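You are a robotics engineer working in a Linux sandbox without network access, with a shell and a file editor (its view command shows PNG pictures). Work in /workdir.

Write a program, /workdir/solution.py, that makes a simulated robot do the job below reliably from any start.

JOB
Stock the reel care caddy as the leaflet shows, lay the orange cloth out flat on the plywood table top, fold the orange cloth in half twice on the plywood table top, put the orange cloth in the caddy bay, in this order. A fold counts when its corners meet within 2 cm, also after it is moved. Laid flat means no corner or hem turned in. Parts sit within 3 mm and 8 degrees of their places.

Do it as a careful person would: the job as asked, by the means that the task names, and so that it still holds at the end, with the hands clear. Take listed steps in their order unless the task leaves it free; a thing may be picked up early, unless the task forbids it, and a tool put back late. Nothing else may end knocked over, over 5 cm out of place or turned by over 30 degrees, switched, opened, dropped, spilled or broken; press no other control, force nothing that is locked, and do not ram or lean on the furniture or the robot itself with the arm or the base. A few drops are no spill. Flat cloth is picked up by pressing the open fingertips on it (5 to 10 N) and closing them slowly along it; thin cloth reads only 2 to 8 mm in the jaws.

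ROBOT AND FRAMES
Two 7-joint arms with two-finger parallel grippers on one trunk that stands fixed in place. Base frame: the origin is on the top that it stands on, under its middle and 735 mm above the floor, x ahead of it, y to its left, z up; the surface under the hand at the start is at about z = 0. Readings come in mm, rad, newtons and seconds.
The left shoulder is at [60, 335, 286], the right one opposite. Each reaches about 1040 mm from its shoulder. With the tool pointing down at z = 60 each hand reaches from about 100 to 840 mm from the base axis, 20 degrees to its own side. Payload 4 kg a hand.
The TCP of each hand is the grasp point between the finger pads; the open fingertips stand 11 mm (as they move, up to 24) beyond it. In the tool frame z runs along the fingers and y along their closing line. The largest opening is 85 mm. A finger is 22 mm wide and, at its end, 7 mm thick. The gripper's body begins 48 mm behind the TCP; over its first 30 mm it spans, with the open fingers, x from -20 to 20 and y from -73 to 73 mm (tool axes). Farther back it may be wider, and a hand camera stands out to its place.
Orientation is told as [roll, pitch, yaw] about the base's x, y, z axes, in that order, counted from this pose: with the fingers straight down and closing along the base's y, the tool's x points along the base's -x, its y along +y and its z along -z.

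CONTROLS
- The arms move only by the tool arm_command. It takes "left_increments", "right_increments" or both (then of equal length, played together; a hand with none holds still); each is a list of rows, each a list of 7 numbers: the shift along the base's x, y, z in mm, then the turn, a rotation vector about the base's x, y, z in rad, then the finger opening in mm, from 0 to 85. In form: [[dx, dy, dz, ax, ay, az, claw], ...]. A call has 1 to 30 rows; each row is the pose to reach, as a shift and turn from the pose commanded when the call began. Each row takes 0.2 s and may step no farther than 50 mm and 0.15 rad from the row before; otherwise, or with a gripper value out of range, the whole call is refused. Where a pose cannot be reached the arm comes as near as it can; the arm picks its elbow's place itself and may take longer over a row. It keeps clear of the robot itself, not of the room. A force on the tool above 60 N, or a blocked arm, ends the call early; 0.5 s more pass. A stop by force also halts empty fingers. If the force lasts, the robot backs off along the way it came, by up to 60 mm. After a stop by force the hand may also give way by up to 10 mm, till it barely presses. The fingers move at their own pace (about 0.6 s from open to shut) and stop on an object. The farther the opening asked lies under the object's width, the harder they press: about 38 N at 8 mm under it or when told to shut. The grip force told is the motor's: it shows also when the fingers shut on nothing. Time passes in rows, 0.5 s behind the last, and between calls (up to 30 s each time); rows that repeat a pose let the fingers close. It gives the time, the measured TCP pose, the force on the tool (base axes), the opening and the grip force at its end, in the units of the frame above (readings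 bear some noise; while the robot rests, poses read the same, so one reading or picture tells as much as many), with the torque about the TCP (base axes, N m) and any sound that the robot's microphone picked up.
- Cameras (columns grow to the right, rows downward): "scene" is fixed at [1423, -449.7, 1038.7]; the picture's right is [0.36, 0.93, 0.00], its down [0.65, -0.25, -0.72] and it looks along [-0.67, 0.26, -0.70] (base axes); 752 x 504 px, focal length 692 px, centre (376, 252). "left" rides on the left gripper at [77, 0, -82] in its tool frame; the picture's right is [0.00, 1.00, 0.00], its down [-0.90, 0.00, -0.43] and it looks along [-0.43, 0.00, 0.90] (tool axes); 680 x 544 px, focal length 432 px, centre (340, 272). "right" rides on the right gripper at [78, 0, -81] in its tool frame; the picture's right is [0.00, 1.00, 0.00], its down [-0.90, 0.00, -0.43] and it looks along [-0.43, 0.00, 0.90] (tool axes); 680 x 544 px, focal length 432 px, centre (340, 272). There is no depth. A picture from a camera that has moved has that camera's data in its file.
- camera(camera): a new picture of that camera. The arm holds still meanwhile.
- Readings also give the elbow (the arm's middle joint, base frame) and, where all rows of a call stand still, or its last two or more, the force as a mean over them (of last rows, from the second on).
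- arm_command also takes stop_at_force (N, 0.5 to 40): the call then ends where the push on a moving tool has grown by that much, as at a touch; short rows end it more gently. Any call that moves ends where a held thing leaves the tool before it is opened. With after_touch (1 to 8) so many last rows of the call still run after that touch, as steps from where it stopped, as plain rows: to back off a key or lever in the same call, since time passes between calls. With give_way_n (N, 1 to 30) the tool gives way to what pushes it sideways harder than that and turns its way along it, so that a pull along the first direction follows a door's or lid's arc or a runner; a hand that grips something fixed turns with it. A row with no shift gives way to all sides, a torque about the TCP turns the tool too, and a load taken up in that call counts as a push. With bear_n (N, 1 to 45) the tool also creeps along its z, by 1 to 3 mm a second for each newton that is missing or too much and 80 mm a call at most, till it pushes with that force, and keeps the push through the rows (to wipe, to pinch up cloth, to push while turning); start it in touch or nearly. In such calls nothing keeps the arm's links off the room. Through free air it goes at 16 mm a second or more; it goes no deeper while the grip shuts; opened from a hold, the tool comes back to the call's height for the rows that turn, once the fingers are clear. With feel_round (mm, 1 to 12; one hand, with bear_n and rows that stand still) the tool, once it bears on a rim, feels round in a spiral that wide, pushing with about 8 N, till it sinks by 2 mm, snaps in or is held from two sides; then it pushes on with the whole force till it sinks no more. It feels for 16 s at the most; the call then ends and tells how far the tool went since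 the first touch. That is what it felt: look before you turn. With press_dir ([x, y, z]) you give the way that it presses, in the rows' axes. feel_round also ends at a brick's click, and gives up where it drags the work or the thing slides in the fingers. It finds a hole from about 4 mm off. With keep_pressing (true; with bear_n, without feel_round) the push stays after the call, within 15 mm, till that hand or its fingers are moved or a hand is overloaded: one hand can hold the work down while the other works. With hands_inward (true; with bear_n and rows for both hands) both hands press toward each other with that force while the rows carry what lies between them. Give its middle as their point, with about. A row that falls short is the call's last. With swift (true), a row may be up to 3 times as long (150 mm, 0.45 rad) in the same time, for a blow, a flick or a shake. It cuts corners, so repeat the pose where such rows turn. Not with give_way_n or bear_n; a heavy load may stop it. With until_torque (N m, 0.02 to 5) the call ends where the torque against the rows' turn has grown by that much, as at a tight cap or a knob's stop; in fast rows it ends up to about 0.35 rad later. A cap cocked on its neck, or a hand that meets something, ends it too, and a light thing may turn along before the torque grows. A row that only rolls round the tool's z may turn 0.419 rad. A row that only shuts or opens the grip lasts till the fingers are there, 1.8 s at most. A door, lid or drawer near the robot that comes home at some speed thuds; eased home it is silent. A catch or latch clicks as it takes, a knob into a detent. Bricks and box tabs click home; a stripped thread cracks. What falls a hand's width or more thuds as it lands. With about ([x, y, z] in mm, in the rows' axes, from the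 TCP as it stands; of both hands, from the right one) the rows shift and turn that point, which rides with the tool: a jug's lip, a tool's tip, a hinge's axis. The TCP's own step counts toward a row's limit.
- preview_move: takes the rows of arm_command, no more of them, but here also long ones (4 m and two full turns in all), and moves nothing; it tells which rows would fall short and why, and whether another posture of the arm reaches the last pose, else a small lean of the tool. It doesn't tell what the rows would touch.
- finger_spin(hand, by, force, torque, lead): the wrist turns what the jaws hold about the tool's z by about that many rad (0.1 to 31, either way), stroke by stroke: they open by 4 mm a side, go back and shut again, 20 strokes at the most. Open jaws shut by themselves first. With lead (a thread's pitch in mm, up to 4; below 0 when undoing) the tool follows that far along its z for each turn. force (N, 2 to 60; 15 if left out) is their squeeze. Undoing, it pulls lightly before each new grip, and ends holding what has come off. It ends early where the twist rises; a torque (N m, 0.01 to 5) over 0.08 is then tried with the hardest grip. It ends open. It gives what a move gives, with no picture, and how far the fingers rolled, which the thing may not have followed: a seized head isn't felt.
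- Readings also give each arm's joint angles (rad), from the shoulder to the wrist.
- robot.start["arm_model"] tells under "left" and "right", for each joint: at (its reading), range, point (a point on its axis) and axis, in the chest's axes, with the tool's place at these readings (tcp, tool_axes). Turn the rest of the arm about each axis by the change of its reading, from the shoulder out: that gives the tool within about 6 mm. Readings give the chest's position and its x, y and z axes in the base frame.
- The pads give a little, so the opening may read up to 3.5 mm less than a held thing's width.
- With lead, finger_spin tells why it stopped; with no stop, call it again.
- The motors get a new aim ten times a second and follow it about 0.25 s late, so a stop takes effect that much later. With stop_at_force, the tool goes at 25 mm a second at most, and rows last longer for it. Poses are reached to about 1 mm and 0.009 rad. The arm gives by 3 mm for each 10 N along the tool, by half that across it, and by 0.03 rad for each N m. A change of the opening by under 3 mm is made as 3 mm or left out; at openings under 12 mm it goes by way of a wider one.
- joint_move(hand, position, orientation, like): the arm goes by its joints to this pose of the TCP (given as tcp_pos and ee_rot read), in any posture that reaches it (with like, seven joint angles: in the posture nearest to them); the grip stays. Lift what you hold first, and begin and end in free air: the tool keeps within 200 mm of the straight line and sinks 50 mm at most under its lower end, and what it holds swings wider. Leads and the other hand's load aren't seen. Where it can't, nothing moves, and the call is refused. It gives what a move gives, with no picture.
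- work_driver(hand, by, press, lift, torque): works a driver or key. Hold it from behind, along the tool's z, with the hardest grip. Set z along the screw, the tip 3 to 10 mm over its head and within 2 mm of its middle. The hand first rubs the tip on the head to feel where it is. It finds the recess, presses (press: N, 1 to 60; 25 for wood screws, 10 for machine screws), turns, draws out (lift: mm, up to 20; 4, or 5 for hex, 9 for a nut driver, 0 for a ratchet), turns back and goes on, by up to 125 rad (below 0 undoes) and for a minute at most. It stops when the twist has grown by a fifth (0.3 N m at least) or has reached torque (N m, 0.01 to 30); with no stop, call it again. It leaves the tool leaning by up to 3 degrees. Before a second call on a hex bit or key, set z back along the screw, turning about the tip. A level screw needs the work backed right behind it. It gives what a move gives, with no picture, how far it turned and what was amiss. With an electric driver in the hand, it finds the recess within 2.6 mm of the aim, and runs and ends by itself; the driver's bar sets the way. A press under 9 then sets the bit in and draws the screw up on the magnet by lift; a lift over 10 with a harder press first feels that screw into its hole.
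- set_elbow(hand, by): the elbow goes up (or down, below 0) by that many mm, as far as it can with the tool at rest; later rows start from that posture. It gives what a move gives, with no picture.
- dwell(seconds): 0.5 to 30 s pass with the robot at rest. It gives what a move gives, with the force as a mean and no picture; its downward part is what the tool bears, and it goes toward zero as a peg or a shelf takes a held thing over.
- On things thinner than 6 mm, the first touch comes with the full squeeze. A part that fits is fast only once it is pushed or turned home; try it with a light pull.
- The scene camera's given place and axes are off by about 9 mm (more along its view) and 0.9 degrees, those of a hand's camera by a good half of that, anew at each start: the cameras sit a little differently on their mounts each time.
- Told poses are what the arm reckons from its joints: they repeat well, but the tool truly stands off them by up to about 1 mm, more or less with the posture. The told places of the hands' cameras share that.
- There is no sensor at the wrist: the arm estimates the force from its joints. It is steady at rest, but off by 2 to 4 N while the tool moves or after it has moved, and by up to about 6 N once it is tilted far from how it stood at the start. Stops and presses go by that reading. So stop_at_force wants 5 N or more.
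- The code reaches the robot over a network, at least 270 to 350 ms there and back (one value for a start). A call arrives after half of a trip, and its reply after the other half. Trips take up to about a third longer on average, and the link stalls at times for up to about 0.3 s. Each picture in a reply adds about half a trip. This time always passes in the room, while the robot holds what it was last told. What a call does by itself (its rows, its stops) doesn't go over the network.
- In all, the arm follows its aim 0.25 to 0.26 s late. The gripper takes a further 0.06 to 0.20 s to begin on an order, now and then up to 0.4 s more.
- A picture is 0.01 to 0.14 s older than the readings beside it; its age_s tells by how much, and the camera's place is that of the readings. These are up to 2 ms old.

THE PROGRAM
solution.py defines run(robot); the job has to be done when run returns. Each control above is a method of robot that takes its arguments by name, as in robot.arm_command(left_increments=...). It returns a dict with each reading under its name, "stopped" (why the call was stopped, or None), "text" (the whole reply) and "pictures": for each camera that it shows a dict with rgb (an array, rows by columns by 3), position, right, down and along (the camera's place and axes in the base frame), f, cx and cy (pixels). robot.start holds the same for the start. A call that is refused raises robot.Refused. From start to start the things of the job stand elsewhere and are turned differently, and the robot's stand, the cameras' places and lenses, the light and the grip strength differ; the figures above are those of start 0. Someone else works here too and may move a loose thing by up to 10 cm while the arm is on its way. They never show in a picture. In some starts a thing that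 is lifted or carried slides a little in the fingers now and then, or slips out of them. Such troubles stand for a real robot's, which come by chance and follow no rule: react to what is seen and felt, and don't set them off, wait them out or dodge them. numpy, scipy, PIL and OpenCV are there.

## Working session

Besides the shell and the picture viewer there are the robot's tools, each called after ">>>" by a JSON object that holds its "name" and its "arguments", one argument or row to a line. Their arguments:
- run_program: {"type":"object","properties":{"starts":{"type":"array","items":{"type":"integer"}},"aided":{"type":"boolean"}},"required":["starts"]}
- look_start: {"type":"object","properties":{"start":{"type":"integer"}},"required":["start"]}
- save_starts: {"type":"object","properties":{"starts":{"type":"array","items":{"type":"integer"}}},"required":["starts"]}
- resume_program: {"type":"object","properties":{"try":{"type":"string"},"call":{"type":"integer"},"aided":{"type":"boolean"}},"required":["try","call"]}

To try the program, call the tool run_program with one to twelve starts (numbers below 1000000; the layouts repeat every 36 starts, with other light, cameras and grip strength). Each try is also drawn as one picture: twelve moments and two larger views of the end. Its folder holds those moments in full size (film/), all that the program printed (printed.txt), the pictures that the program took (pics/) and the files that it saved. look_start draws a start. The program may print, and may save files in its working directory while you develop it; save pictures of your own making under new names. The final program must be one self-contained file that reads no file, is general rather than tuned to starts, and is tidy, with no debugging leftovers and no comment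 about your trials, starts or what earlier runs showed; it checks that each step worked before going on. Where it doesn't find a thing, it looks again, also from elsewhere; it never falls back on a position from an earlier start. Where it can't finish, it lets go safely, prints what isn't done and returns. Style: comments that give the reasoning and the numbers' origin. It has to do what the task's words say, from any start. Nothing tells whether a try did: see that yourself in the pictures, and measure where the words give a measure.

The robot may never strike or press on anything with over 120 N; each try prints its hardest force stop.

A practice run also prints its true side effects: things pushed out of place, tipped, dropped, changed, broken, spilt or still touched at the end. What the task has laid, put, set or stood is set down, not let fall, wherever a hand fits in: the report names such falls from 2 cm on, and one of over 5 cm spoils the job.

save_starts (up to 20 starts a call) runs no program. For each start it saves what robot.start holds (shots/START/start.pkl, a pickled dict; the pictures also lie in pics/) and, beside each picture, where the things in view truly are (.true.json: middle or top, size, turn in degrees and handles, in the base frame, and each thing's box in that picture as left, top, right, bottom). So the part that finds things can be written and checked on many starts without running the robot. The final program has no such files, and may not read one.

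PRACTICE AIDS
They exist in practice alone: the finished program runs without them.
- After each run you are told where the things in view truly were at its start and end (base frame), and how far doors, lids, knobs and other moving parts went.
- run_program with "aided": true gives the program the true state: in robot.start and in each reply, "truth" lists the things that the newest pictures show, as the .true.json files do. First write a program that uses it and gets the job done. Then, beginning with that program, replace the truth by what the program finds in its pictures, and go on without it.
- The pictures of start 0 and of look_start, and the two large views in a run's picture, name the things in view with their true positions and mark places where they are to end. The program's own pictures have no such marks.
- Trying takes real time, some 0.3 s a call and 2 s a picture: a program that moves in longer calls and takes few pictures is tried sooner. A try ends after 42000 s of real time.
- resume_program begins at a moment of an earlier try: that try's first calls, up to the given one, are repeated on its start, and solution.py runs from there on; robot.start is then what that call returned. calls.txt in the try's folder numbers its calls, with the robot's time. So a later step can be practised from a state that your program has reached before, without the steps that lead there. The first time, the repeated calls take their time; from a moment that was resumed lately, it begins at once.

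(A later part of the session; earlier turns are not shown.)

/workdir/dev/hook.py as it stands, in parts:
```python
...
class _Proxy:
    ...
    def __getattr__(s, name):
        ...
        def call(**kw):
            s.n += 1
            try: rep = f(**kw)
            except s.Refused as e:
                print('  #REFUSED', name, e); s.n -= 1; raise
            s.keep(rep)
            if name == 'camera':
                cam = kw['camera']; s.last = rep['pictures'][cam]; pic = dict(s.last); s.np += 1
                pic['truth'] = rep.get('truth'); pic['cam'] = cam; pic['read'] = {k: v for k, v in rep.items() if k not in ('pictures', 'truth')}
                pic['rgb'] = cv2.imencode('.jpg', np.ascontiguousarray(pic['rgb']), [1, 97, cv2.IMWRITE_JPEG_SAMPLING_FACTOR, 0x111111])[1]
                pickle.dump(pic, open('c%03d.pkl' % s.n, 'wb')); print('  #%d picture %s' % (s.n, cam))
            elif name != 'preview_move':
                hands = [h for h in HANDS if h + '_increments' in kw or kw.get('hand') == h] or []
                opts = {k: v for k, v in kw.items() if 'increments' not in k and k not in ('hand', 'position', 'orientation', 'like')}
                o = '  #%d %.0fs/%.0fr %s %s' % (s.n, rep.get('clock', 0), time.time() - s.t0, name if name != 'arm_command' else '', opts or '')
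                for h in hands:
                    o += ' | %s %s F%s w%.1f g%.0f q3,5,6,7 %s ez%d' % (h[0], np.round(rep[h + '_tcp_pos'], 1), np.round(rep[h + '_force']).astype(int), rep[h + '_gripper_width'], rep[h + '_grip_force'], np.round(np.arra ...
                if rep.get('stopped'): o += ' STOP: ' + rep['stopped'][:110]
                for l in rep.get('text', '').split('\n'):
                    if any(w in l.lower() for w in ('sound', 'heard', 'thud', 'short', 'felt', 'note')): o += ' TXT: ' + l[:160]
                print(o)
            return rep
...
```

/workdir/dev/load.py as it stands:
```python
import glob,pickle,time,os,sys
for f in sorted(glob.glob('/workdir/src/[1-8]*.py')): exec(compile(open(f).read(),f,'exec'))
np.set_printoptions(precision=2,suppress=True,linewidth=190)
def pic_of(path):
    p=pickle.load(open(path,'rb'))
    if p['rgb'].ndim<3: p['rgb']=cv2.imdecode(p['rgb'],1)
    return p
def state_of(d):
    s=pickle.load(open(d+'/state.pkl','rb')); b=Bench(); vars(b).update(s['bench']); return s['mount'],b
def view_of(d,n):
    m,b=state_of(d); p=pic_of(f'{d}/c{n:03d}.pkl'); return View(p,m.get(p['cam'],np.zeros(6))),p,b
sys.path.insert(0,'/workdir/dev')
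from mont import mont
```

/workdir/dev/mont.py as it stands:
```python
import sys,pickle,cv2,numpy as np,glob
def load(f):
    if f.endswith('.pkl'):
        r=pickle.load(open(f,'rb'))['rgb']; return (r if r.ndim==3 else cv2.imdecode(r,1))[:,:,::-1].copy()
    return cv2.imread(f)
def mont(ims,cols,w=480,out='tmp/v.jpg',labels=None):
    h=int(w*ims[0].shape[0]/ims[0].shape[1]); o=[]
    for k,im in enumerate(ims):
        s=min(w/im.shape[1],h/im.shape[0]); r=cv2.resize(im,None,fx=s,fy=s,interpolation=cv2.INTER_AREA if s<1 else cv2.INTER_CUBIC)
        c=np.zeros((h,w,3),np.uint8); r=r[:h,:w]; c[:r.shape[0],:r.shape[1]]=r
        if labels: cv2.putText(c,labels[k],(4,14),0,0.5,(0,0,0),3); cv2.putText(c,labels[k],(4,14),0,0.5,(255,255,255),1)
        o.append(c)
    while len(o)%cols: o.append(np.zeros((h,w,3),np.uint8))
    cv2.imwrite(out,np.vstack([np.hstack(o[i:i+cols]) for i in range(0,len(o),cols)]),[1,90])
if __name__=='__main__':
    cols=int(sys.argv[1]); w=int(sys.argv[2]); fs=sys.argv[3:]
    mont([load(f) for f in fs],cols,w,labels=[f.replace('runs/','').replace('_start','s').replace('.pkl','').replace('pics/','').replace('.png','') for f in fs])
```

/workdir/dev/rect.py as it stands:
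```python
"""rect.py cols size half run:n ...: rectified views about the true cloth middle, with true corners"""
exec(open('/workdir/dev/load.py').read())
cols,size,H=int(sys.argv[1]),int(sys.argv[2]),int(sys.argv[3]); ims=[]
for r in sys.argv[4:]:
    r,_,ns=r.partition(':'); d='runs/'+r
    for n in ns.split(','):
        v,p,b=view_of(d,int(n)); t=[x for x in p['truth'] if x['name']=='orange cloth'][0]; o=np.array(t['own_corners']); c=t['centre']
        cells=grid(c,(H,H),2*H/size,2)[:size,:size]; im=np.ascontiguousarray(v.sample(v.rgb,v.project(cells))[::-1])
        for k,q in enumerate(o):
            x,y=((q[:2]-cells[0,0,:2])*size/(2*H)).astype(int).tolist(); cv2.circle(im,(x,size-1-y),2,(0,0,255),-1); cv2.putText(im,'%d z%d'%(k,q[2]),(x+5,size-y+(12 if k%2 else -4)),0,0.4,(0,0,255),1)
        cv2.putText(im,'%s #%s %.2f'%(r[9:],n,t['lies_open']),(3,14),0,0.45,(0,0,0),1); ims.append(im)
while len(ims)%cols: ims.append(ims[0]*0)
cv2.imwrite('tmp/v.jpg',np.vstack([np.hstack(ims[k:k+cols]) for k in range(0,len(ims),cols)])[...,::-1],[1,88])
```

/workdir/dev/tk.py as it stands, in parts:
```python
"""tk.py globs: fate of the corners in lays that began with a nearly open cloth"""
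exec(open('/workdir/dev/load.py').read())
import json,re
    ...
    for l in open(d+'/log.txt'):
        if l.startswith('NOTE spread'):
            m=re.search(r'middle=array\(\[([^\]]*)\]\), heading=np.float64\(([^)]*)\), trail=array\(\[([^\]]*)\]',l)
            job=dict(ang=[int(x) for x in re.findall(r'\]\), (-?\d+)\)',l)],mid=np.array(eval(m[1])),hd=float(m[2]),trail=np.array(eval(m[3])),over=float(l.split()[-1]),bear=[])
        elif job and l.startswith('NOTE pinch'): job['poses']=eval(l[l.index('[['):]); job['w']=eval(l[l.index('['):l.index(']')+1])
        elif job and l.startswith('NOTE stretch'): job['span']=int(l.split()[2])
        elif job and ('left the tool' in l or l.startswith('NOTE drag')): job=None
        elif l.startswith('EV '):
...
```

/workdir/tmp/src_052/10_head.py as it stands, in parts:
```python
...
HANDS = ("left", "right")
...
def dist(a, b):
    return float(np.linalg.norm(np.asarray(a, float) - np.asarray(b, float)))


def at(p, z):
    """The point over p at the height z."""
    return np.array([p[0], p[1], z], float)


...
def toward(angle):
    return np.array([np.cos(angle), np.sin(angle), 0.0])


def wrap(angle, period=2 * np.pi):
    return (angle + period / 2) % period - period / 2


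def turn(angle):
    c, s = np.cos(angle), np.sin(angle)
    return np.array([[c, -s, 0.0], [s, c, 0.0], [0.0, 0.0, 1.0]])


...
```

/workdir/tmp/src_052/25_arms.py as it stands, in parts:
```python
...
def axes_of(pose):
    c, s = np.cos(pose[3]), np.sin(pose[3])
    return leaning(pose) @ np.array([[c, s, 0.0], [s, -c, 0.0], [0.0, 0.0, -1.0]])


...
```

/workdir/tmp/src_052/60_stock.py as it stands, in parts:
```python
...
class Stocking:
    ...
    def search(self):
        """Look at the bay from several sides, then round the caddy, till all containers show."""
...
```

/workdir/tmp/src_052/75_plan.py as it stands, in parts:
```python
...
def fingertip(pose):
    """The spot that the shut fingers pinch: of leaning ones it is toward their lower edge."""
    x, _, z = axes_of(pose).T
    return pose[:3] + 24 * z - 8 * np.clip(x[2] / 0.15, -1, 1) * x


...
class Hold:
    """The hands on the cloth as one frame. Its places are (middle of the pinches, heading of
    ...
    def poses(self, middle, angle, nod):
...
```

View /workdir/tmp/v.jpg

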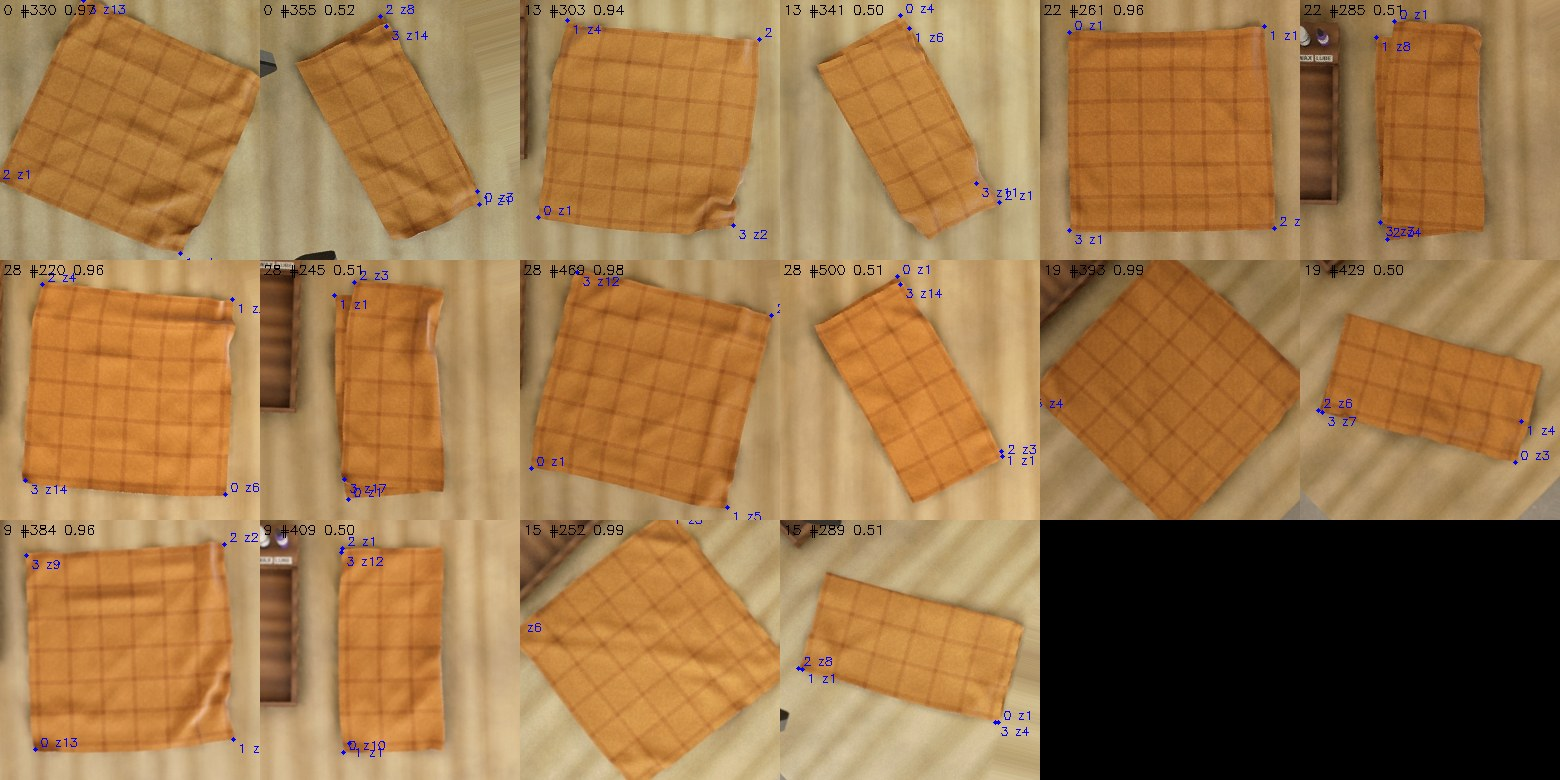

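```bash
cd /workdir; python3 dev/rect.py 6 250 140 052_start9:428,437,450 052_start15:310,319,333 052_start19:459,468,477,488,501 052_start28:572 2>&1 | tail -1; ls runs/052_start9/c4[2-5]* runs/052_start15/c3[1-3]* runs/052_start19/c4[5-9]* runs/052_start19/c50* | sed 's/runs.052_//' | tr '\n' ' '; sed -n '/#428 pic/,/#450 pic/p' runs/052_start9/log.txt | cut -c1-230 | grep -v '^EV' | sed 's/np.float64//g; s/array//g; s/q3,5,6,7//g' | tail -16
```

```text
FileNotFoundError: [Errno 2] No such file or directory: 'runs/052_start9/c437.pkl'
start15/c310.pkl start15/c312.pkl start15/c321.pkl start15/c333.pkl start15/c335.pkl start19/c459.pkl start19/c461.pkl start19/c469.pkl start19/c476.pkl start19/c483.pkl start19/c490.pkl start19/c501.pkl start19/c503.pkl start9/c428.pkl start9/c430.pkl start9/c438.pkl start9/c450.pkl start9/c452.pkl   #438 picture right
NOTE edge (([13.18, 19.97]), 'right', ([ 610.56, -428.3 ,    6.84,   -0.2 ,    0.34,    1.33,   50.  ]), ([528.78, -48.52,  38.08,   1.49,  -0.6 ,   0.26,   0.  ])) (([ 511.56, -401.09,    0.  ]), ([-0.01,
  #439 1154s/6423r   | l [500.3 399.7 449.9] F[-3  2  2] w85.1 g0  [ 0.3 -0.1  1.8  0.1] ez681 | r [ 610.4 -457.3  150.1] F[ 1  1 -1] w50.4 g0  [-0.4 -0.3  1.   0.6] ez577
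  #440 1157s/6428r   | r [ 610.5 -462.9    7.2] F[ 1  1 -1] w50.4 g0  [-0.6 -0.6  1.6  0.8] ez269
  #441 1160s/6432r  {'stop_at_force': 10} | r [ 611.  -428.6    7.3] F[1 0 0] w50.4 g0  [-0.6 -0.6  1.4  0.8] ez284
  #442 1162s/6444r   | r [ 611.1 -428.4    8.1] F[0 2 2] w3.5 g21  [-0.6 -0.6  1.4  0.8] ez283
NOTE clamped 3.5
  #443 1169s/6501r   | r [ 571.  -165.9  239.6] F[ 0 -1  0] w3.5 g21  [-0.1  0.   0.9  0.1] ez666
  #444 1174s/6538r   | r [317.1 -47.2 234.8] F[ 0  0 -1] w3.5 g21  [-0.6 -0.1  0.9  0.9] ez699
  #445 1175s/6547r dwell {'seconds': 0.5}
  #446 1182s/6599r   | r [529.4 -48.5  38.6] F[ 0 -2  2] w3.5 g21  [-0.5 -0.   1.5  1.1] ez416
  #447 1185s/6622r   | r [552.4 -49.2 119.9] F[1 0 0] w15.6 g0  [-0.5  0.   1.2  1.1] ez539
NOTE faces True
  #448 1187s/6626r set_elbow {'by': 14.391485765889087} | r [552.7 -48.4 119.8] F[-1 -2  1] w15.6 g0  [-0.2 -0.2  1.2  1.2] ez549
  #449 1191s/6635r   | l [499.5 400.7 449.9] F[-2  0  2] w85.1 g0  [ 0.3 -0.1  1.8  0.1] ez681 | r [374.2 -81.5 216.1] F[ 0  1 -2] w85.1 g0  [ 0.  -0.   0.5  0.1] ez703
  #450 picture right
```

```bash
cd /workdir; python3 dev/rect.py 5 300 140 052_start9:428,438,450 052_start15:310,321,333 052_start19:459,490,501 052_start28:572; grep -h 'NOTE clamped\|NOTE edge' runs/052_start{15,19,28}/log.txt | tail -40 | grep -A1 edge | sed 's/np.float64//g; s/array//g' | cut -c1-200
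```

```text
NOTE edge (([14.48, 13.27]), 'right', ([ 318.36, -713.55,    6.95,   -0.88,    1.07,    0.85,   50.  ]), ([ 549.28, -478.62,   31.25,   -0.73,   -0.39,   -0.59,    0.  ])) (([ 173.34, -531.54,    0.  
NOTE clamped 2.3
NOTE edge (([15.4 , 14.64]), 'right', ([ 316.02, -709.85,    6.95,   -0.88,    1.07,    0.84,   50.  ]), ([ 364.6 , -177.89,   38.51,    0.74,   -0.34,    0.52,    0.  ])) (([ 230.18, -586.6 ,    0.  
NOTE clamped 4.0
--
NOTE edge (([16.44, 12.08]), 'right', ([ 324.74, -719.19,    6.95,   -0.9 ,    1.09,    0.82,   50.  ]), ([ 558.94, -492.77,   31.25,   -0.76,   -0.41,   -0.58,    0.  ])) (([ 202.21, -558.04,    0.  
NOTE clamped 2.4
NOTE edge (([11.42, 15.63]), 'right', ([ 317.42, -712.16,    6.95,   -0.87,    1.07,    0.85,   50.  ]), ([ 359.05, -171.09,   38.51,    0.73,   -0.33,    0.53,    0.  ])) (([ 253.41, -609.5 ,    0.  
NOTE edge (([17.  , 24.13]), 'right', ([ 317.86, -712.71,    6.95,   -0.88,    1.07,    0.84,   50.  ]), ([ 352.7 , -164.56,   38.51,    0.73,   -0.33,    0.53,    0.  ])) (([ 254.05, -610.3 ,    0.  
NOTE clamped 4.0
NOTE edge (([10.99, 14.73]), 'right', ([ 746.6 , -431.08,    6.41,   -0.39,    0.66,    1.22,   50.  ]), ([745.29, -92.02,  29.23,   0.18,   0.53,  -0.64,   0.  ])) (([ 568.74, -401.72,    0.  ]), ([ 
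NOTE clamped 2.4
NOTE edge (([11.  , 15.95]), 'right', ([ 630.59, -430.32,    6.84,   -0.22,    0.37,    1.32,   50.  ]), ([528.44, -26.74,  38.08,   1.46,  -0.59,   0.28,   0.  ])) (([ 508.66, -402.08,    0.  ]), ([ 
NOTE clamped 4.0
```

View /workdir/tmp/v.jpg

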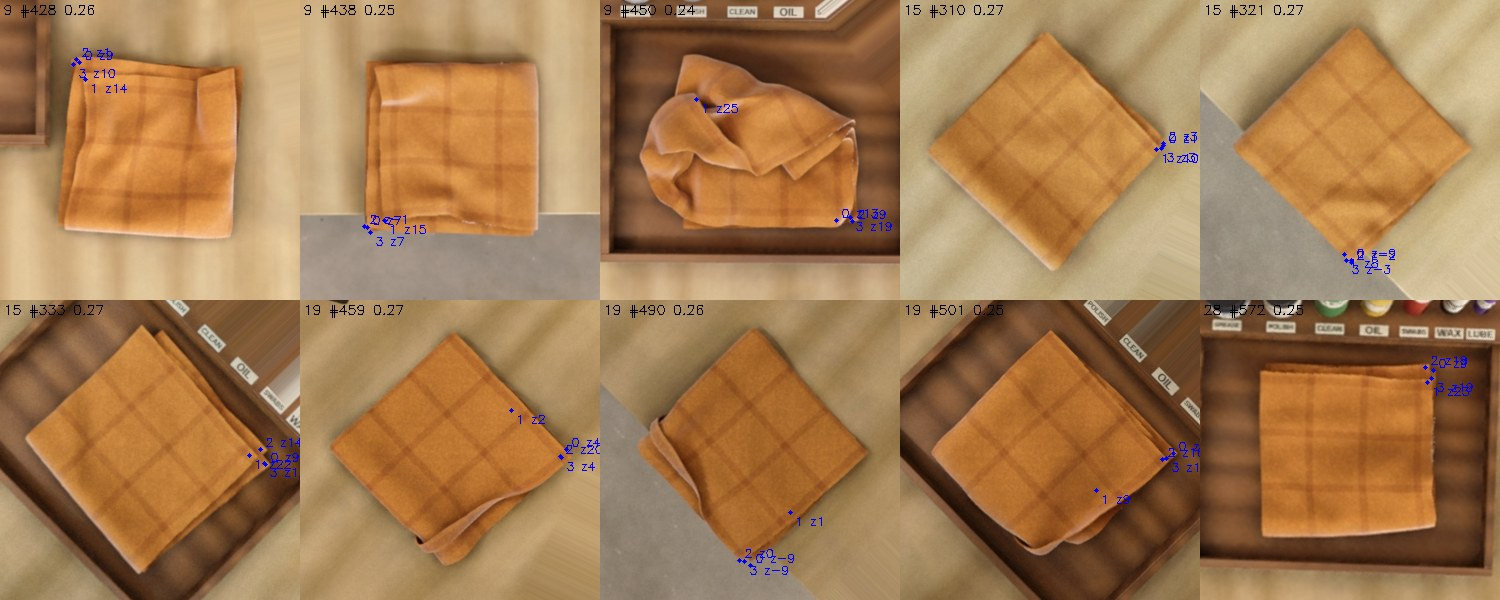

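```bash
cd /workdir; cat > dev/tk2.py <<'E'
"""tk2.py globs: clean held corners by how the ridge is pitched at the landing"""
exec(open('/workdir/dev/load.py').read())
import json,re
def state(e):
    o=np.array(e['own']); q=np.array(e['quad'])
    return [(np.linalg.norm(q-p[:2],axis=1).min(),p[2]) for p in o]
rows=[]
for g in sys.argv[1:]:
  for d in sorted(glob.glob('runs/'+g)):
    pre=None; job=None
    for l in open(d+'/log.txt'):
        if l.startswith('NOTE spread'):
            m=re.search(r'middle=array\(\[([^\]]*)\]\), heading=np.float64\(([^)]*)\), trail=array\(\[([^\]]*)\]',l)
            if m: job=dict(ang=[int(x) for x in re.findall(r'\]\), (-?\d+)\)',l)],mid=np.array(eval(m[1])),hd=float(m[2]),trail=np.array(eval(m[3])),over=float(l.split()[-1]))
        elif job and l.startswith('NOTE pinch') and '[[' in l: job['poses']=eval(l[l.index('[['):])
        elif job and l.startswith('NOTE stretch'): job['span']=int(l.split()[2])
        elif job and l.startswith('NOTE landing'): job['land']=eval(l[l.index('[['):])
        elif job and ('left the tool' in l or l.startswith('NOTE drag')): job=None
        elif l.startswith('EV '):
            e=json.loads(l[3:])
            if e['kind']!='look' or not e.get('own'): continue
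            if job and pre and 'span' in job and 'poses' in job and pre['open']>0.75 and job['over']<0.5 and e['open']>0.7:
                a,b=state(pre),state(e); o=np.array(pre['own'])
                hold=Hold({h:np.array(p) for h,p in zip(HANDS,job['poses'])}); hold.span=job['span']
                last=hold.heading+wrap(job['hd']-hold.heading); ps=dict(zip(HANDS,np.array(job['land']))) if 'land' in job else hold.poses(at(job['mid'],14),last,0)
                for h,p,ang,side in zip(HANDS,job['poses'],job['ang'],(-1,1)):
                    p=np.array(p); k=np.linalg.norm(o[:,:2]-fingertip(p)[:2],axis=1).argmin(); dd=dist(o[k,:2],fingertip(p)[:2])
                    R=axes_of(ps[h])@axes_of(p).T; hv=-turn(hold.heading-last)@job['trail']; ov=toward(hold.heading)*side
                    if a[k][0]<10 and 27<dd<47: rows.append(((R@hv)[2],(R@ov)[2],abs(ang),np.hypot(*p[4:6]),b[k][0],b[k][1],a[k][1],job['span']))
            pre=e; job=None
rows=np.array(rows)
for name,sel in (('square',rows[:,2]<22),('askew',rows[:,2]>=22)):
    r=rows[sel]; print(name,len(r))
    for lo,hi in ((-1,-.5),(-.5,-.2),(-.2,-.06),(-.06,.06),(.06,.25),(.25,1)):
        x=r[(r[:,0]>=lo)&(r[:,0]<hi)]; print('  hem end up by %.2f..%.2f'%(lo,hi),'tucked %d of %d'%((x[:,4]>14).sum(),len(x)),' '.join('%d(o%.1f)'%(q[4],q[1]) for q in x[np.argsort(x[:,1])]))
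E
python3 dev/tk2.py '05[0-2]_*' '04[5-9]_*'
```

```text
square 117
  hem end up by -1.00..-0.50 tucked 14 of 19 5(o-0.2) 40(o-0.1) 7(o-0.0) 34(o-0.0) 43(o-0.0) 36(o-0.0) 44(o-0.0) 17(o-0.0) 19(o-0.0) 48(o-0.0) 46(o-0.0) 53(o-0.0) 46(o-0.0) 37(o-0.0) 4(o-0.0) 46(o0.0) 7(o0.0) 13(o0.0) 24(o0.0)
  hem end up by -0.50..-0.20 tucked 5 of 12 49(o-0.4) 2(o-0.4) 3(o-0.4) 39(o-0.4) 23(o-0.3) 10(o-0.3) 2(o-0.2) 13(o-0.0) 36(o0.0) 2(o0.0) 5(o0.0) 19(o0.2)
  hem end up by -0.20..-0.06 tucked 4 of 23 38(o-0.4) 1(o-0.3) 4(o-0.3) 1(o-0.3) 2(o-0.2) 5(o0.2) 58(o0.3) 27(o0.3) 7(o0.3) 8(o0.3) 9(o0.4) 1(o0.4) 1(o0.4) 5(o0.5) 3(o0.5) 1(o0.5) 11(o0.5) 5(o0.5) 3(o0.5) 3(o0.5) 8(o0.6) 3(o0.6) 17(o0.6)
  hem end up by -0.06..0.06 tucked 6 of 49 6(o-0.3) 6(o-0.3) 5(o-0.0) 4(o0.0) 3(o0.0) 6(o0.0) 6(o0.0) 5(o0.0) 1(o0.0) 0(o0.0) 1(o0.0) 29(o0.0) 3(o0.0) 4(o0.0) 1(o0.0) 6(o0.0) 6(o0.0) 27(o0.0) 7(o0.0) 3(o0.0) 28(o0.0) 19(o0.0) 0(o0.0) 1(o0.0) 3(o0.0) 4(o0.0) 2(o0.0) 4(o0.0) 1(o0.0) 0(o0.0) 39(o0.0) 5(o0.0) 5(o0.0) 5(o0.0) 6(o0.0) 5(o0.0) 4(o0.0) 4(o0.0) 3(o0.0) 0(o0.0) 12(o0.0) 21(o0.0) 1(o0.5) 2(o0.5) 4(o0.5) 5(o0.5) 1(o0.6) 0(o0.6) 1(o0.6)
  hem end up by 0.06..0.25 tucked 1 of 11 2(o-0.3) 2(o-0.3) 2(o-0.3) 3(o-0.1) 5(o-0.1) 3(o-0.0) 1(o0.0) 4(o0.1) 5(o0.4) 35(o0.4) 4(o0.4)
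  hem end up by 0.25..1.00 tucked 0 of 3 3(o-0.4) 2(o-0.4) 9(o-0.3)
askew 19
  hem end up by -1.00..-0.50 tucked 1 of 3 17(o0.2) 4(o0.3) 10(o0.5)
  hem end up by -0.50..-0.20 tucked 0 of 1 3(o0.1)
  hem end up by -0.20..-0.06 tucked 0 of 1 3(o0.0)
  hem end up by -0.06..0.06 tucked 1 of 1 36(o0.0)
  hem end up by 0.06..0.25 tucked 2 of 9 47(o-0.3) 14(o-0.2) 1(o-0.2) 3(o-0.2) 12(o-0.2) 8(o-0.1) 5(o-0.1) 12(o0.0) 4(o0.2)
  hem end up by 0.25..1.00 tucked 2 of 4 6(o-0.1) 73(o-0.1) 9(o-0.0) 17(o-0.0)
```

```bash
cd /workdir; python3 dev/ev2.py '052_start6' '052_start22' '052_start17' '052_start15' '052_start13' -n | cut -c1-700; python3 dev/seq.py 7 215 052_start6:6-13 052_start22:14-17 052_start17:11-14 052_start15:13-21 052_start13:0-7
```

```text
052_start6: stocked@316 24#140 s 55#159 s 69#179 s 83#198 s 90#216 s 91#235 slip MISS s 93#245 F 31#261 s 55#280 s 85#300 s 77#318 75#330 DRAG s 33#344 s 36#362 s 65#383 s 81#401 s 81#420 s 92#438 timeup@1190
052_start22: stocked@338 26#146 s 47#167 s 43#186 s 70#205 s 71#225 s 73#243 s 96#261 FLAT@668#261 51#285 [BAD [26,1,5,3,-1] G[28,37]] fold1-#285 51#287 s 51#305 s 41#325 s 43#343 s 91#362 s 92#380 s 93#400 F 78#415 79#427 DRAG s 32#442 timeup@1175
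052_start17: stocked@309 30#142 35#154 DRAG s 33#169 s 72#188 s 88#209 s 92#229 s 93#248 F 83#264 s 94#284 w 99#290 s 88#308 s 90#328 F 67#343 69#356 DRAG s 46#372 s 92#390 s 94#409 s 90#431 F 67#445 timeup@1159
052_start15: stocked@341 30#151 s 46#173 s 47#193 s 44#214 s 91#232 s 99#252 FLAT@624#252 sl 98#259 sl 97#266 51#289 [ok [7,4,5,-1,-1] G[5,8]] fold1+#289 sl 51#299 27#310 [ok [7,-1,0,2,3] G12] fold2+#310 sl 27#321 27#333 [BAD [2,5,23,3,1] G21] stowed-#333 27#335 DRAG s 41#350 41#365 DRAG s 38#380 38#394 DRAG s 33#408 s 41#427 timeup@1161
052_start13: stocked@314 23#136 s 31#156 33#173 DRAG s 30#197 s 31#224 s 65#253 s 93#278 s 94#303 FLAT@769#303 sl 96#310 50#341 [BAD [8,-19,12,10,-1] G[23,46]] fold1-#341 50#343 s 49#363 slip s 40#381 DRAG s 49#396 s 57#414 s 75#433 s 83#451 timeup@1182
```

View /workdir/tmp/v.jpg

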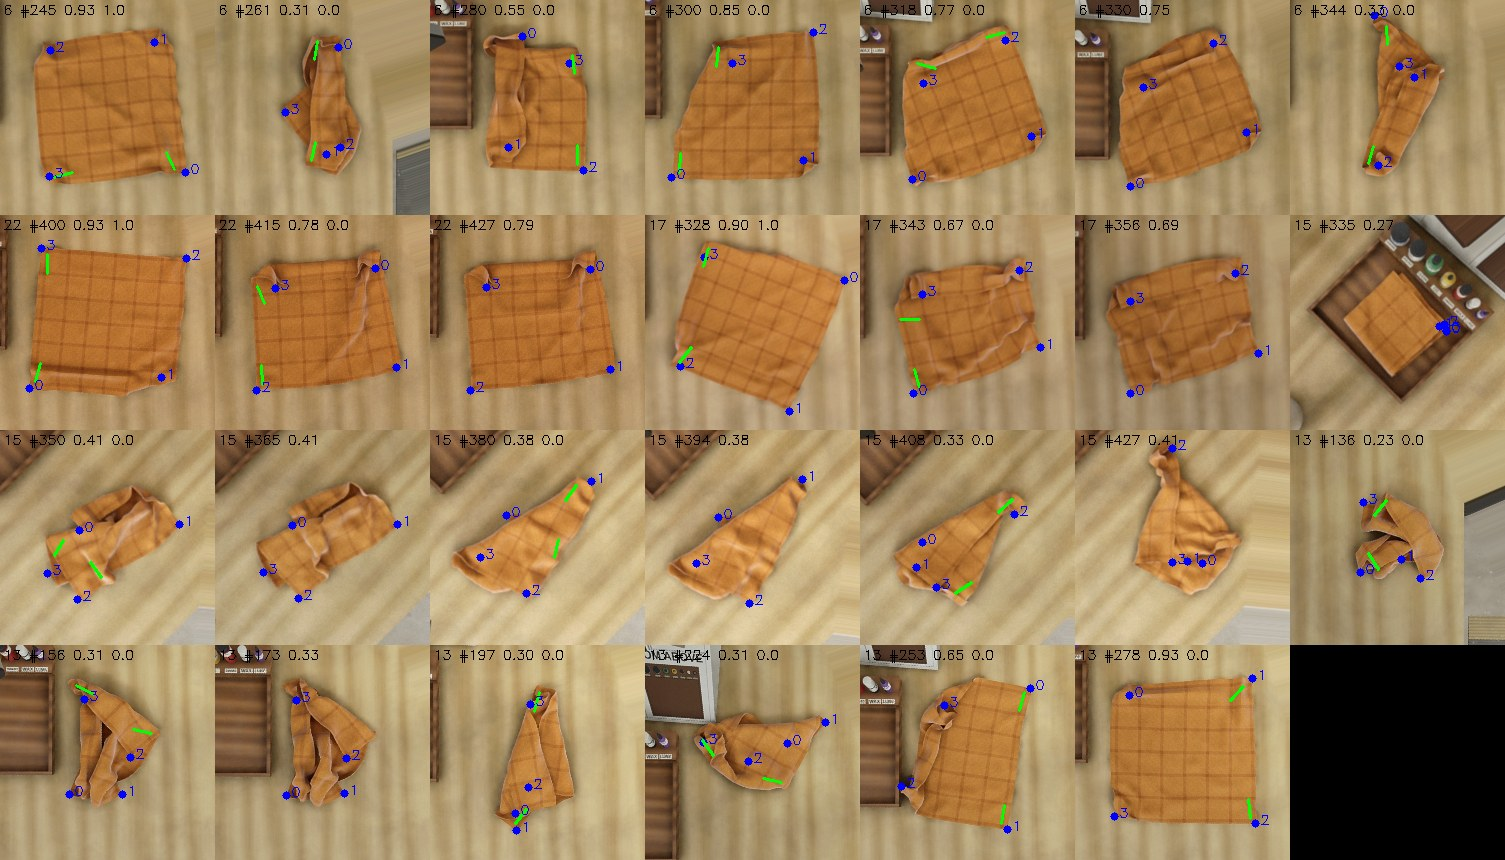

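```bash
cd /workdir && wc -l src/* && cat src/75_plan.py
```

```text
    80 src/10_head.py
    52 src/20_view.py
   181 src/25_arms.py
   136 src/30_caddy.py
   260 src/40_parts.py
   344 src/50_bench.py
   361 src/60_stock.py
   136 src/70_outline.py
   285 src/75_plan.py
   177 src/77_edge.py
   142 src/80_handling.py
   172 src/82_spread.py
   126 src/85_fold.py
    43 src/90_run.py
  2495 total
# ------------------------------------------------------- planning to hang and lay the cloth

PINCH = 40.0            # opening of a pinch; it takes half of that up into the jaws
PINCH_INSET = 31.0      # from a corner along its hem: nearer, the outer finger curls the corner under

# One way to hang the cloth from two pinches and lay it down: the span between them, how far
# behind them it comes to lie, its length then, how far the fingers point toward it, and the
# pinches' path (behind and over their last place). Down a slope the hem trails from its first
# touch, about 35 mm behind its last place, and the drag pulls it straight.
Drape = namedtuple("Drape", "span behind length nod path")
SPREAD = Drape(200.0, 295.0, SIDE, 0.0, ((370, 323), (170, 146), (55, 45), (15, 18), (0, 14)))
FOLD = Drape(278.0, 143.0, SIDE / 2, 0.75, ((195, 175), (180, 150), (140, 115), (45, 38), (0, 12)))

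# Where the held line comes to rest: its middle, its heading, and the way the cloth trails.
Lane = namedtuple("Lane", "middle heading trail")
Spot = namedtuple("Spot", "cost point closing")


def fingertip(pose):
    """The spot that the shut fingers pinch: of leaning ones it is toward their lower edge."""
    x, _, z = axes_of(pose).T
    return pose[:3] + 24 * z - 8 * np.clip(x[2] / 0.15, -1, 1) * x


def tips_at(point, facing, lean, opening=0.0):
    pose = pose_at(point, facing, lean, opening)
    return changed(pose, by=point - fingertip(pose))


def touching(point, facing, lean, opening):
    """The pose whose fingertips just touch one layer of cloth there."""
    pose = tips_at(point, facing, lean, opening)
    return changed(pose, z=point[2] + 1 + tip_drop(pose))


def toward_each_other(poses):
    """For each hand, the part along its jaws of the way toward the other hand."""
    middle = np.mean([pose[:3] for pose in poses.values()], 0)
    jaws = {hand: at(axes_of(pose)[:, 1], 0) for hand, pose in poses.items()}
    return {hand: jaws[hand] * (jaws[hand] @ unit(at(middle - pose[:3], 0))) for hand, pose in poses.items()}


def workable(bench, poses, margin=8):
    return (all(can_take(hand, pose) and bench.clearance(hand, pose) > margin
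                for hand, pose in poses.items()) and (len(poses) < 2 or gap_between(poses) > 6))


def cheapest(options, count=None):
    return sorted(options, key=lambda option: option[0])[:count]


def least_cost(options, most):
    return min([most, *(option[0] for option in options)])


def pinch_poses(bench, hand, spots):
    """(cost, pose) of pinches there. Both fingertips must touch, so they lean only sideways."""
    options = []
    for (cost, point, closing), side in itertools.product(spots, (-1, 1)):
        facing = closing + side * np.pi / 2
        tips = point + np.outer([-1, 0, 1], toward(closing)) * (PINCH / 2 + 14)
        floors = floor_under(bench.frame(), tips)
        if (twist(hand, pose_at(point, facing)) < TWIST and dist(point[:2], SHOULDER[hand][:2]) < 940
                and floors.max() == floors.min() < RACK_Z and bench.overhang(tips).max() < -3):
            for lean in np.radians(np.arange(-42, 43, 7)):
                pose = touching(at(point, floors[0]), facing, toward(facing) * lean, PINCH)
                # Bench.clearance takes the bay as filled to the brim.
                if workable(bench, {hand: changed(pose, by=UP * RACK_Z * (floors[0] > 0))}, 4):
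                    options.append((cost + 3 * lean ** 2 + 0.03 * twist(hand, pose) ** 2, pose))
    return cheapest(options)


def pinch_pairs(bench, ends, count):
    """The cheapest (cost, poses by hand) for a hand at one of the spots of each end."""
    pairs = []
    for order in (ends, ends[::-1]):
        left, right = (pinch_poses(bench, *job)[:16] for job in zip(HANDS, order))
        pairs += [(a[0] + b[0], dict(zip(HANDS, (a[1], b[1])))) for a in left for b in right]

    def apart(poses):   # also when they have shut, and each has come nearer by that
        return min(gap_between(poses), 6 + gap_between(
            {hand: changed(poses[hand], by=way * PINCH / 2)
             for hand, way in toward_each_other(poses).items()})) > 12

    return list(itertools.islice((pair for pair in cheapest(pairs) if apart(pair[1])), count))


def corner_spots(outline, corner, partner, offset):
    """Pinches that far from the tip along its hem, with both fingertips on the cloth."""
    hem = max((turn(side * np.pi / 4) @ corner.inward for side in (-1, 1)),
              key=lambda hem: hem @ (partner - corner.point))
    wanted = corner.point + hem * offset
    points, spots = grid(wanted, (45, 45), 3, 0).reshape(-1, 3), []
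    for turned in np.radians(np.arange(-90, 90, 22.5)):
        closing = heading(hem) + turned
        pads = np.array([toward(closing) * s * (PINCH / 2 + 5) + toward(closing + np.pi / 2) * t
                         for s in (-1, 0, 1) for t in (-10, 10)])
        good = points[(outline.inside(points[:, None] + pads) > 2).all(1)]
        if len(good):
            away = np.linalg.norm(good - wanted, axis=1)
            # A ridge along the hem would leave the hem creased under; one across it doesn't.
            spots.append(Spot(away.min() / 30 + 2 * abs(turned), good[away.argmin()], closing))
    return spots


def hem_pinches(bench, quad):
    """Pinch pairs at the ends of the quad's first hem; 13 mm inside it, the whole width of the
    fingertips is on the cloth."""
    along = unit(at(quad[1] - quad[0], 0))
    return pinch_pairs(bench, [
        [Spot(0, at(corner, 0) + way * PINCH_INSET + np.cross(UP, along) * 13, heading(along))]
        for corner, way in ((quad[0], along), (quad[1], -along))], 1)


def middle_pinches(bench, quad):
    """Pinch pairs that raise a ridge along the line half way from the quad's first hem."""
    ends = at(quad[0] + quad[3], 0) / 2, at(quad[1] + quad[2], 0) / 2
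    along = unit(ends[1] - ends[0])
    # A pinch that is turned a little can lean toward its shoulder, and so reaches farther.
    return pinch_pairs(bench, [
        [Spot(20 * turned ** 2, end + way * (SIDE - FOLD.span) / 2, heading(along) + np.pi / 2 + turned)
         for turned in np.radians([0, -6, 6, -12, 12])] for end, way in zip(ends, (along, -along))], 2)


def each_hem(quad):
    return [np.roll(quad, k, 0) for k in range(4)]


def laid_quad(lane, drape):
    """The corners as the cloth lies then, counterclockwise."""
    return rectangle(lane.middle + lane.trail * (drape.behind - drape.length), lane.trail, drape.length, SIDE)


def rectangle(hem, axis, length, width):
    """The corners, counterclockwise, beginning with the two of the hem whose middle is given."""
    return to_base([*hem[:2], heading(axis)],
                   [[s * length, t * width / 2, 0] for s, t in ((0, 1), (0, -1), (1, -1), (1, 1))])


def laying(lane, drape):
    nod = drape.nod * np.cross(toward(lane.heading), lane.trail)[2]
    return [(lane.middle + lane.trail * back + UP * up, lane.heading, nod) for back, up in drape.path]


class Hold:
    """The hands on the cloth as one frame. Its places are (middle of the pinches, heading of
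    their line, nod of the fingers to the left of it). The hands lean as little as they can."""

    def __init__(self, poses):
        self.hands = list(poses)
        tips = np.array([fingertip(pose) for pose in poses.values()])
        self.middle, self.span = at(tips.mean(0), 0), dist(tips[0, :2], tips[-1, :2])
        self.heading = heading(tips[-1] - tips[0]) if self.span else poses[self.hands[0]][3]
        self.grips = {hand: (axes_of(pose), pose[3]) for hand, pose in poses.items()}
        self.first_heading = self.heading

    def hand_at(self, hand, point, angle, nod, lean):
        """The pose with that nod, leaning by that much more away from its shoulder."""
        return tips_at(point, self.grips[hand][1] + angle - self.first_heading,
                       toward(angle + np.pi / 2) * nod + outward(hand, point) * lean)

    def poses(self, middle, angle, nod):
        # Hands that are in each other's way nod apart. If one leaned along the line toward the
        # other, it would turn its corner of the cloth under.
        for apart in np.arange(0, 0.9, 0.08):
            poses = {}
            for hand, side in zip(self.hands, (-1, 1)):
                point = middle + toward(angle) * side * self.span / 2
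                own = np.sign(np.cross(toward(angle), outward(hand, point))[2])
                for lean in np.arange(0, 1.3, 0.05):
                    poses[hand] = self.hand_at(hand, point, angle, nod + own * apart, lean)
                    if dist(wrist_of(poses[hand]), SHOULDER[hand]) <= LONGEST - 4:
                        break
            if len(poses) < 2 or gap_between(poses) > 12:
                break
        return poses

    def turns_over(self, body, lane):
        """1 if cloth that lies toward body from the pinches is turned over in that lane, else -1."""
        return -np.cross(toward(self.heading), body)[2] * np.cross(toward(lane.heading), lane.trail)[2]

    def way_to(self, bench, lane, drape):
        """The places from the pinches up, over and down the lane; or None."""
        last = self.heading + wrap(lane.heading - self.heading)
        down = laying(lane._replace(heading=last), drape)
        over = [(self.middle + at(down[0][0] - self.middle, 0) * t,
                 self.heading + (last - self.heading) * t, down[0][2] * t) for t in np.linspace(0, 1, 7)]

        def brushes(places):
            return bench.over_tall_things(np.array([p + toward(angle) * SIDE * t for p, angle, _ in places
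                                                    for t in np.linspace(-0.5, 0.5, 7)]))

        z = drape.path[0][1] + 15 + TALLEST * brushes(over[1:])
        way = ([(at(self.middle, up), self.heading, 0) for up in (40, z / 2)]
               + [(at(p, z), *angles) for p, *angles in over] + down)
        checks = [down[-1], *down[:3], *way[1:8:2], way[0], way[2], (at(lane.middle, 130), *down[0][1:])]
        return way if not brushes(down[:3]) and self.can_follow(bench, checks) else None

    def can_follow(self, bench, places):
        return all(workable(bench, self.poses(*place), 4) for place in places)


class RidgeHold(Hold):
    """A hold on a ridge along the line: the hands only nod about it, so that it stays straight."""

    def hand_at(self, hand, point, angle, nod, lean):
        nod += lean * np.sign(np.cross(toward(angle), outward(hand, point))[2])
        R = cv2.Rodrigues(toward(angle) * nod)[0] @ turn(angle - self.first_heading) @ self.grips[hand][0]
        pose = pose_of(point, R, 0.0)
        pose = tips_at(point, pose[3], pose[4:6])
        return changed(pose, z=max(pose[2], tip_drop(pose) + 3))


class Lanes:
    """The places where cloth can be laid in one way, best first. then(quad) is the cost of
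    taking it up from there for the next step."""

    def __init__(self, bench, drape, then):
        self.bench, self.drape = bench, drape
        self.then = functools.cache(lambda k: then(laid_quad(self.all[k][1], drape)))
        middles = bench.cells[::4, ::4].reshape(-1, 3)
        middles, self.all = middles[bench.cloth_room(middles) > 25], []
        # From the left hand's pinch to the right hand's is the base's -y, give or take 105 degrees.
        for angle, side in itertools.product(np.radians(np.arange(-195, 16, 15)), (-1, 1)):
            trail = np.cross(UP, toward(angle)) * side
            quad = laid_quad(Lane(np.zeros(3), angle, trail), drape)
            room, landing = (bench.cloth_room(middles[:, None] + border_of(quad, 5) + trail * back).min(1)
                             for back in (0, 35))
            cost = np.maximum(60 - np.minimum(room, landing + 15), 0) / 15 + 100 * (room < 32) + 100 * (landing < 12)
            for hand, end in zip(HANDS, (-0.5, 0.5)):
                # With the fingers plumb an arm reaches 720 mm; in the air it may lean for more.
                for back, easy in ((0, 700), (drape.path[0][0], 840)):
                    point = middles + toward(angle) * end * drape.span + trail * (back - WRIST_BACK * np.sin(drape.nod))
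                    reach = np.linalg.norm((point - SHOULDER[hand])[:, :2], axis=1)
                    cost += (np.maximum(np.maximum(reach - easy, 430 - reach), 0) / 150) ** 2
                cost += (np.linalg.norm((middles + quad.mean(0) - SHOULDER[hand])[:, :2], axis=1) / 800) ** 4
                # The knuckles of a hand that nods are low, 85 mm behind the cloth.
                knuckles = from_base(bench.frame(), middles + toward(angle) * end * drape.span - trail * 85)
                cost += drape.nod * (np.maximum(40 - outside_box(knuckles, *WALLS), 0) / 10
                                     + 100 * (knuckles[:, 1] > -40) * (np.abs(knuckles[:, 0]) < 400))
            self.all += [(cost[k], Lane(middles[k], angle, trail)) for k in np.argsort(cost)[:16] if cost[k] < 15]
        self.all = cheapest(self.all)

    def best(self, hold, extra=lambda lane: 0):
        """(cost, lane, way) of the best one that these hands can follow; extra is a further cost."""
        best = 50.0, None, None
        for cost, k in cheapest((cost + 0.25 * abs(wrap(lane.heading - hold.heading)) + extra(lane), k)
                                for k, (cost, lane) in enumerate(self.all)):
            if cost > best[0] - 0.3:
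                break
            way = hold.way_to(self.bench, self.all[k][1], self.drape)
            if way and cost + self.then(k) < best[0]:
                best = cost + self.then(k), self.all[k][1], way
        return best


def fold_plan(bench, lanes, quad):
    """(poses, lane, way) to lift the flat cloth by its middle line and lay it doubled; or None."""
    for _, poses in cheapest(pair for hem in each_hem(quad)[:2] for pair in middle_pinches(bench, hem)):
        _, lane, way = lanes.best(RidgeHold(poses))
        if lane:
            return poses, lane, way
    return None


def fold_places(bench, lanes, quad):
    """(cost, quad) of nearby places from which the flat cloth can be folded, with some reach to spare."""
    shifts, leans = grid((0, 0), (240, 240), 6, 0).reshape(-1, 3), np.radians(np.arange(-42, 43, 7))
    middles, places = at(quad.mean(0), 0) + shifts, []
    for turned in np.radians(np.arange(-45, 45, 7.5)):
        shape = (quad - quad.mean(0)) @ turn(turned).T
        room = bench.cloth_room(middles[:, None] + border_of(shape, 8)).min(1)
        for along in (unit(hem[1] - hem[0]) for hem in each_hem(shape)):
            wrists = (WRIST_BACK + 24) * (np.outer(np.cos(leans), UP) + np.outer(np.sin(leans), along))
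            cost = (np.linalg.norm(shifts, axis=1) / 150 + 4 * abs(turned)
                    + np.maximum(25 - room, 0) / 10 + 100 * (room < 10))
            for hand, end in zip(HANDS, (-0.5, 0.5)):
                spare = LONGEST - np.linalg.norm(
                    middles[:, None] + along * end * FOLD.span + wrists - SHOULDER[hand], axis=2)
                cost += (2 * leans ** 2 + np.maximum(20 - spare, 0) / 8 + 100 * (spare < 4)).min(1)
            places += [(cost.min(), middles[cost.argmin()] + shape)] * bool(cost.min() < 12)
    return list(itertools.islice((place for place in cheapest(places, 12)
                                  if fold_plan(bench, lanes, place[1])), 2))
```

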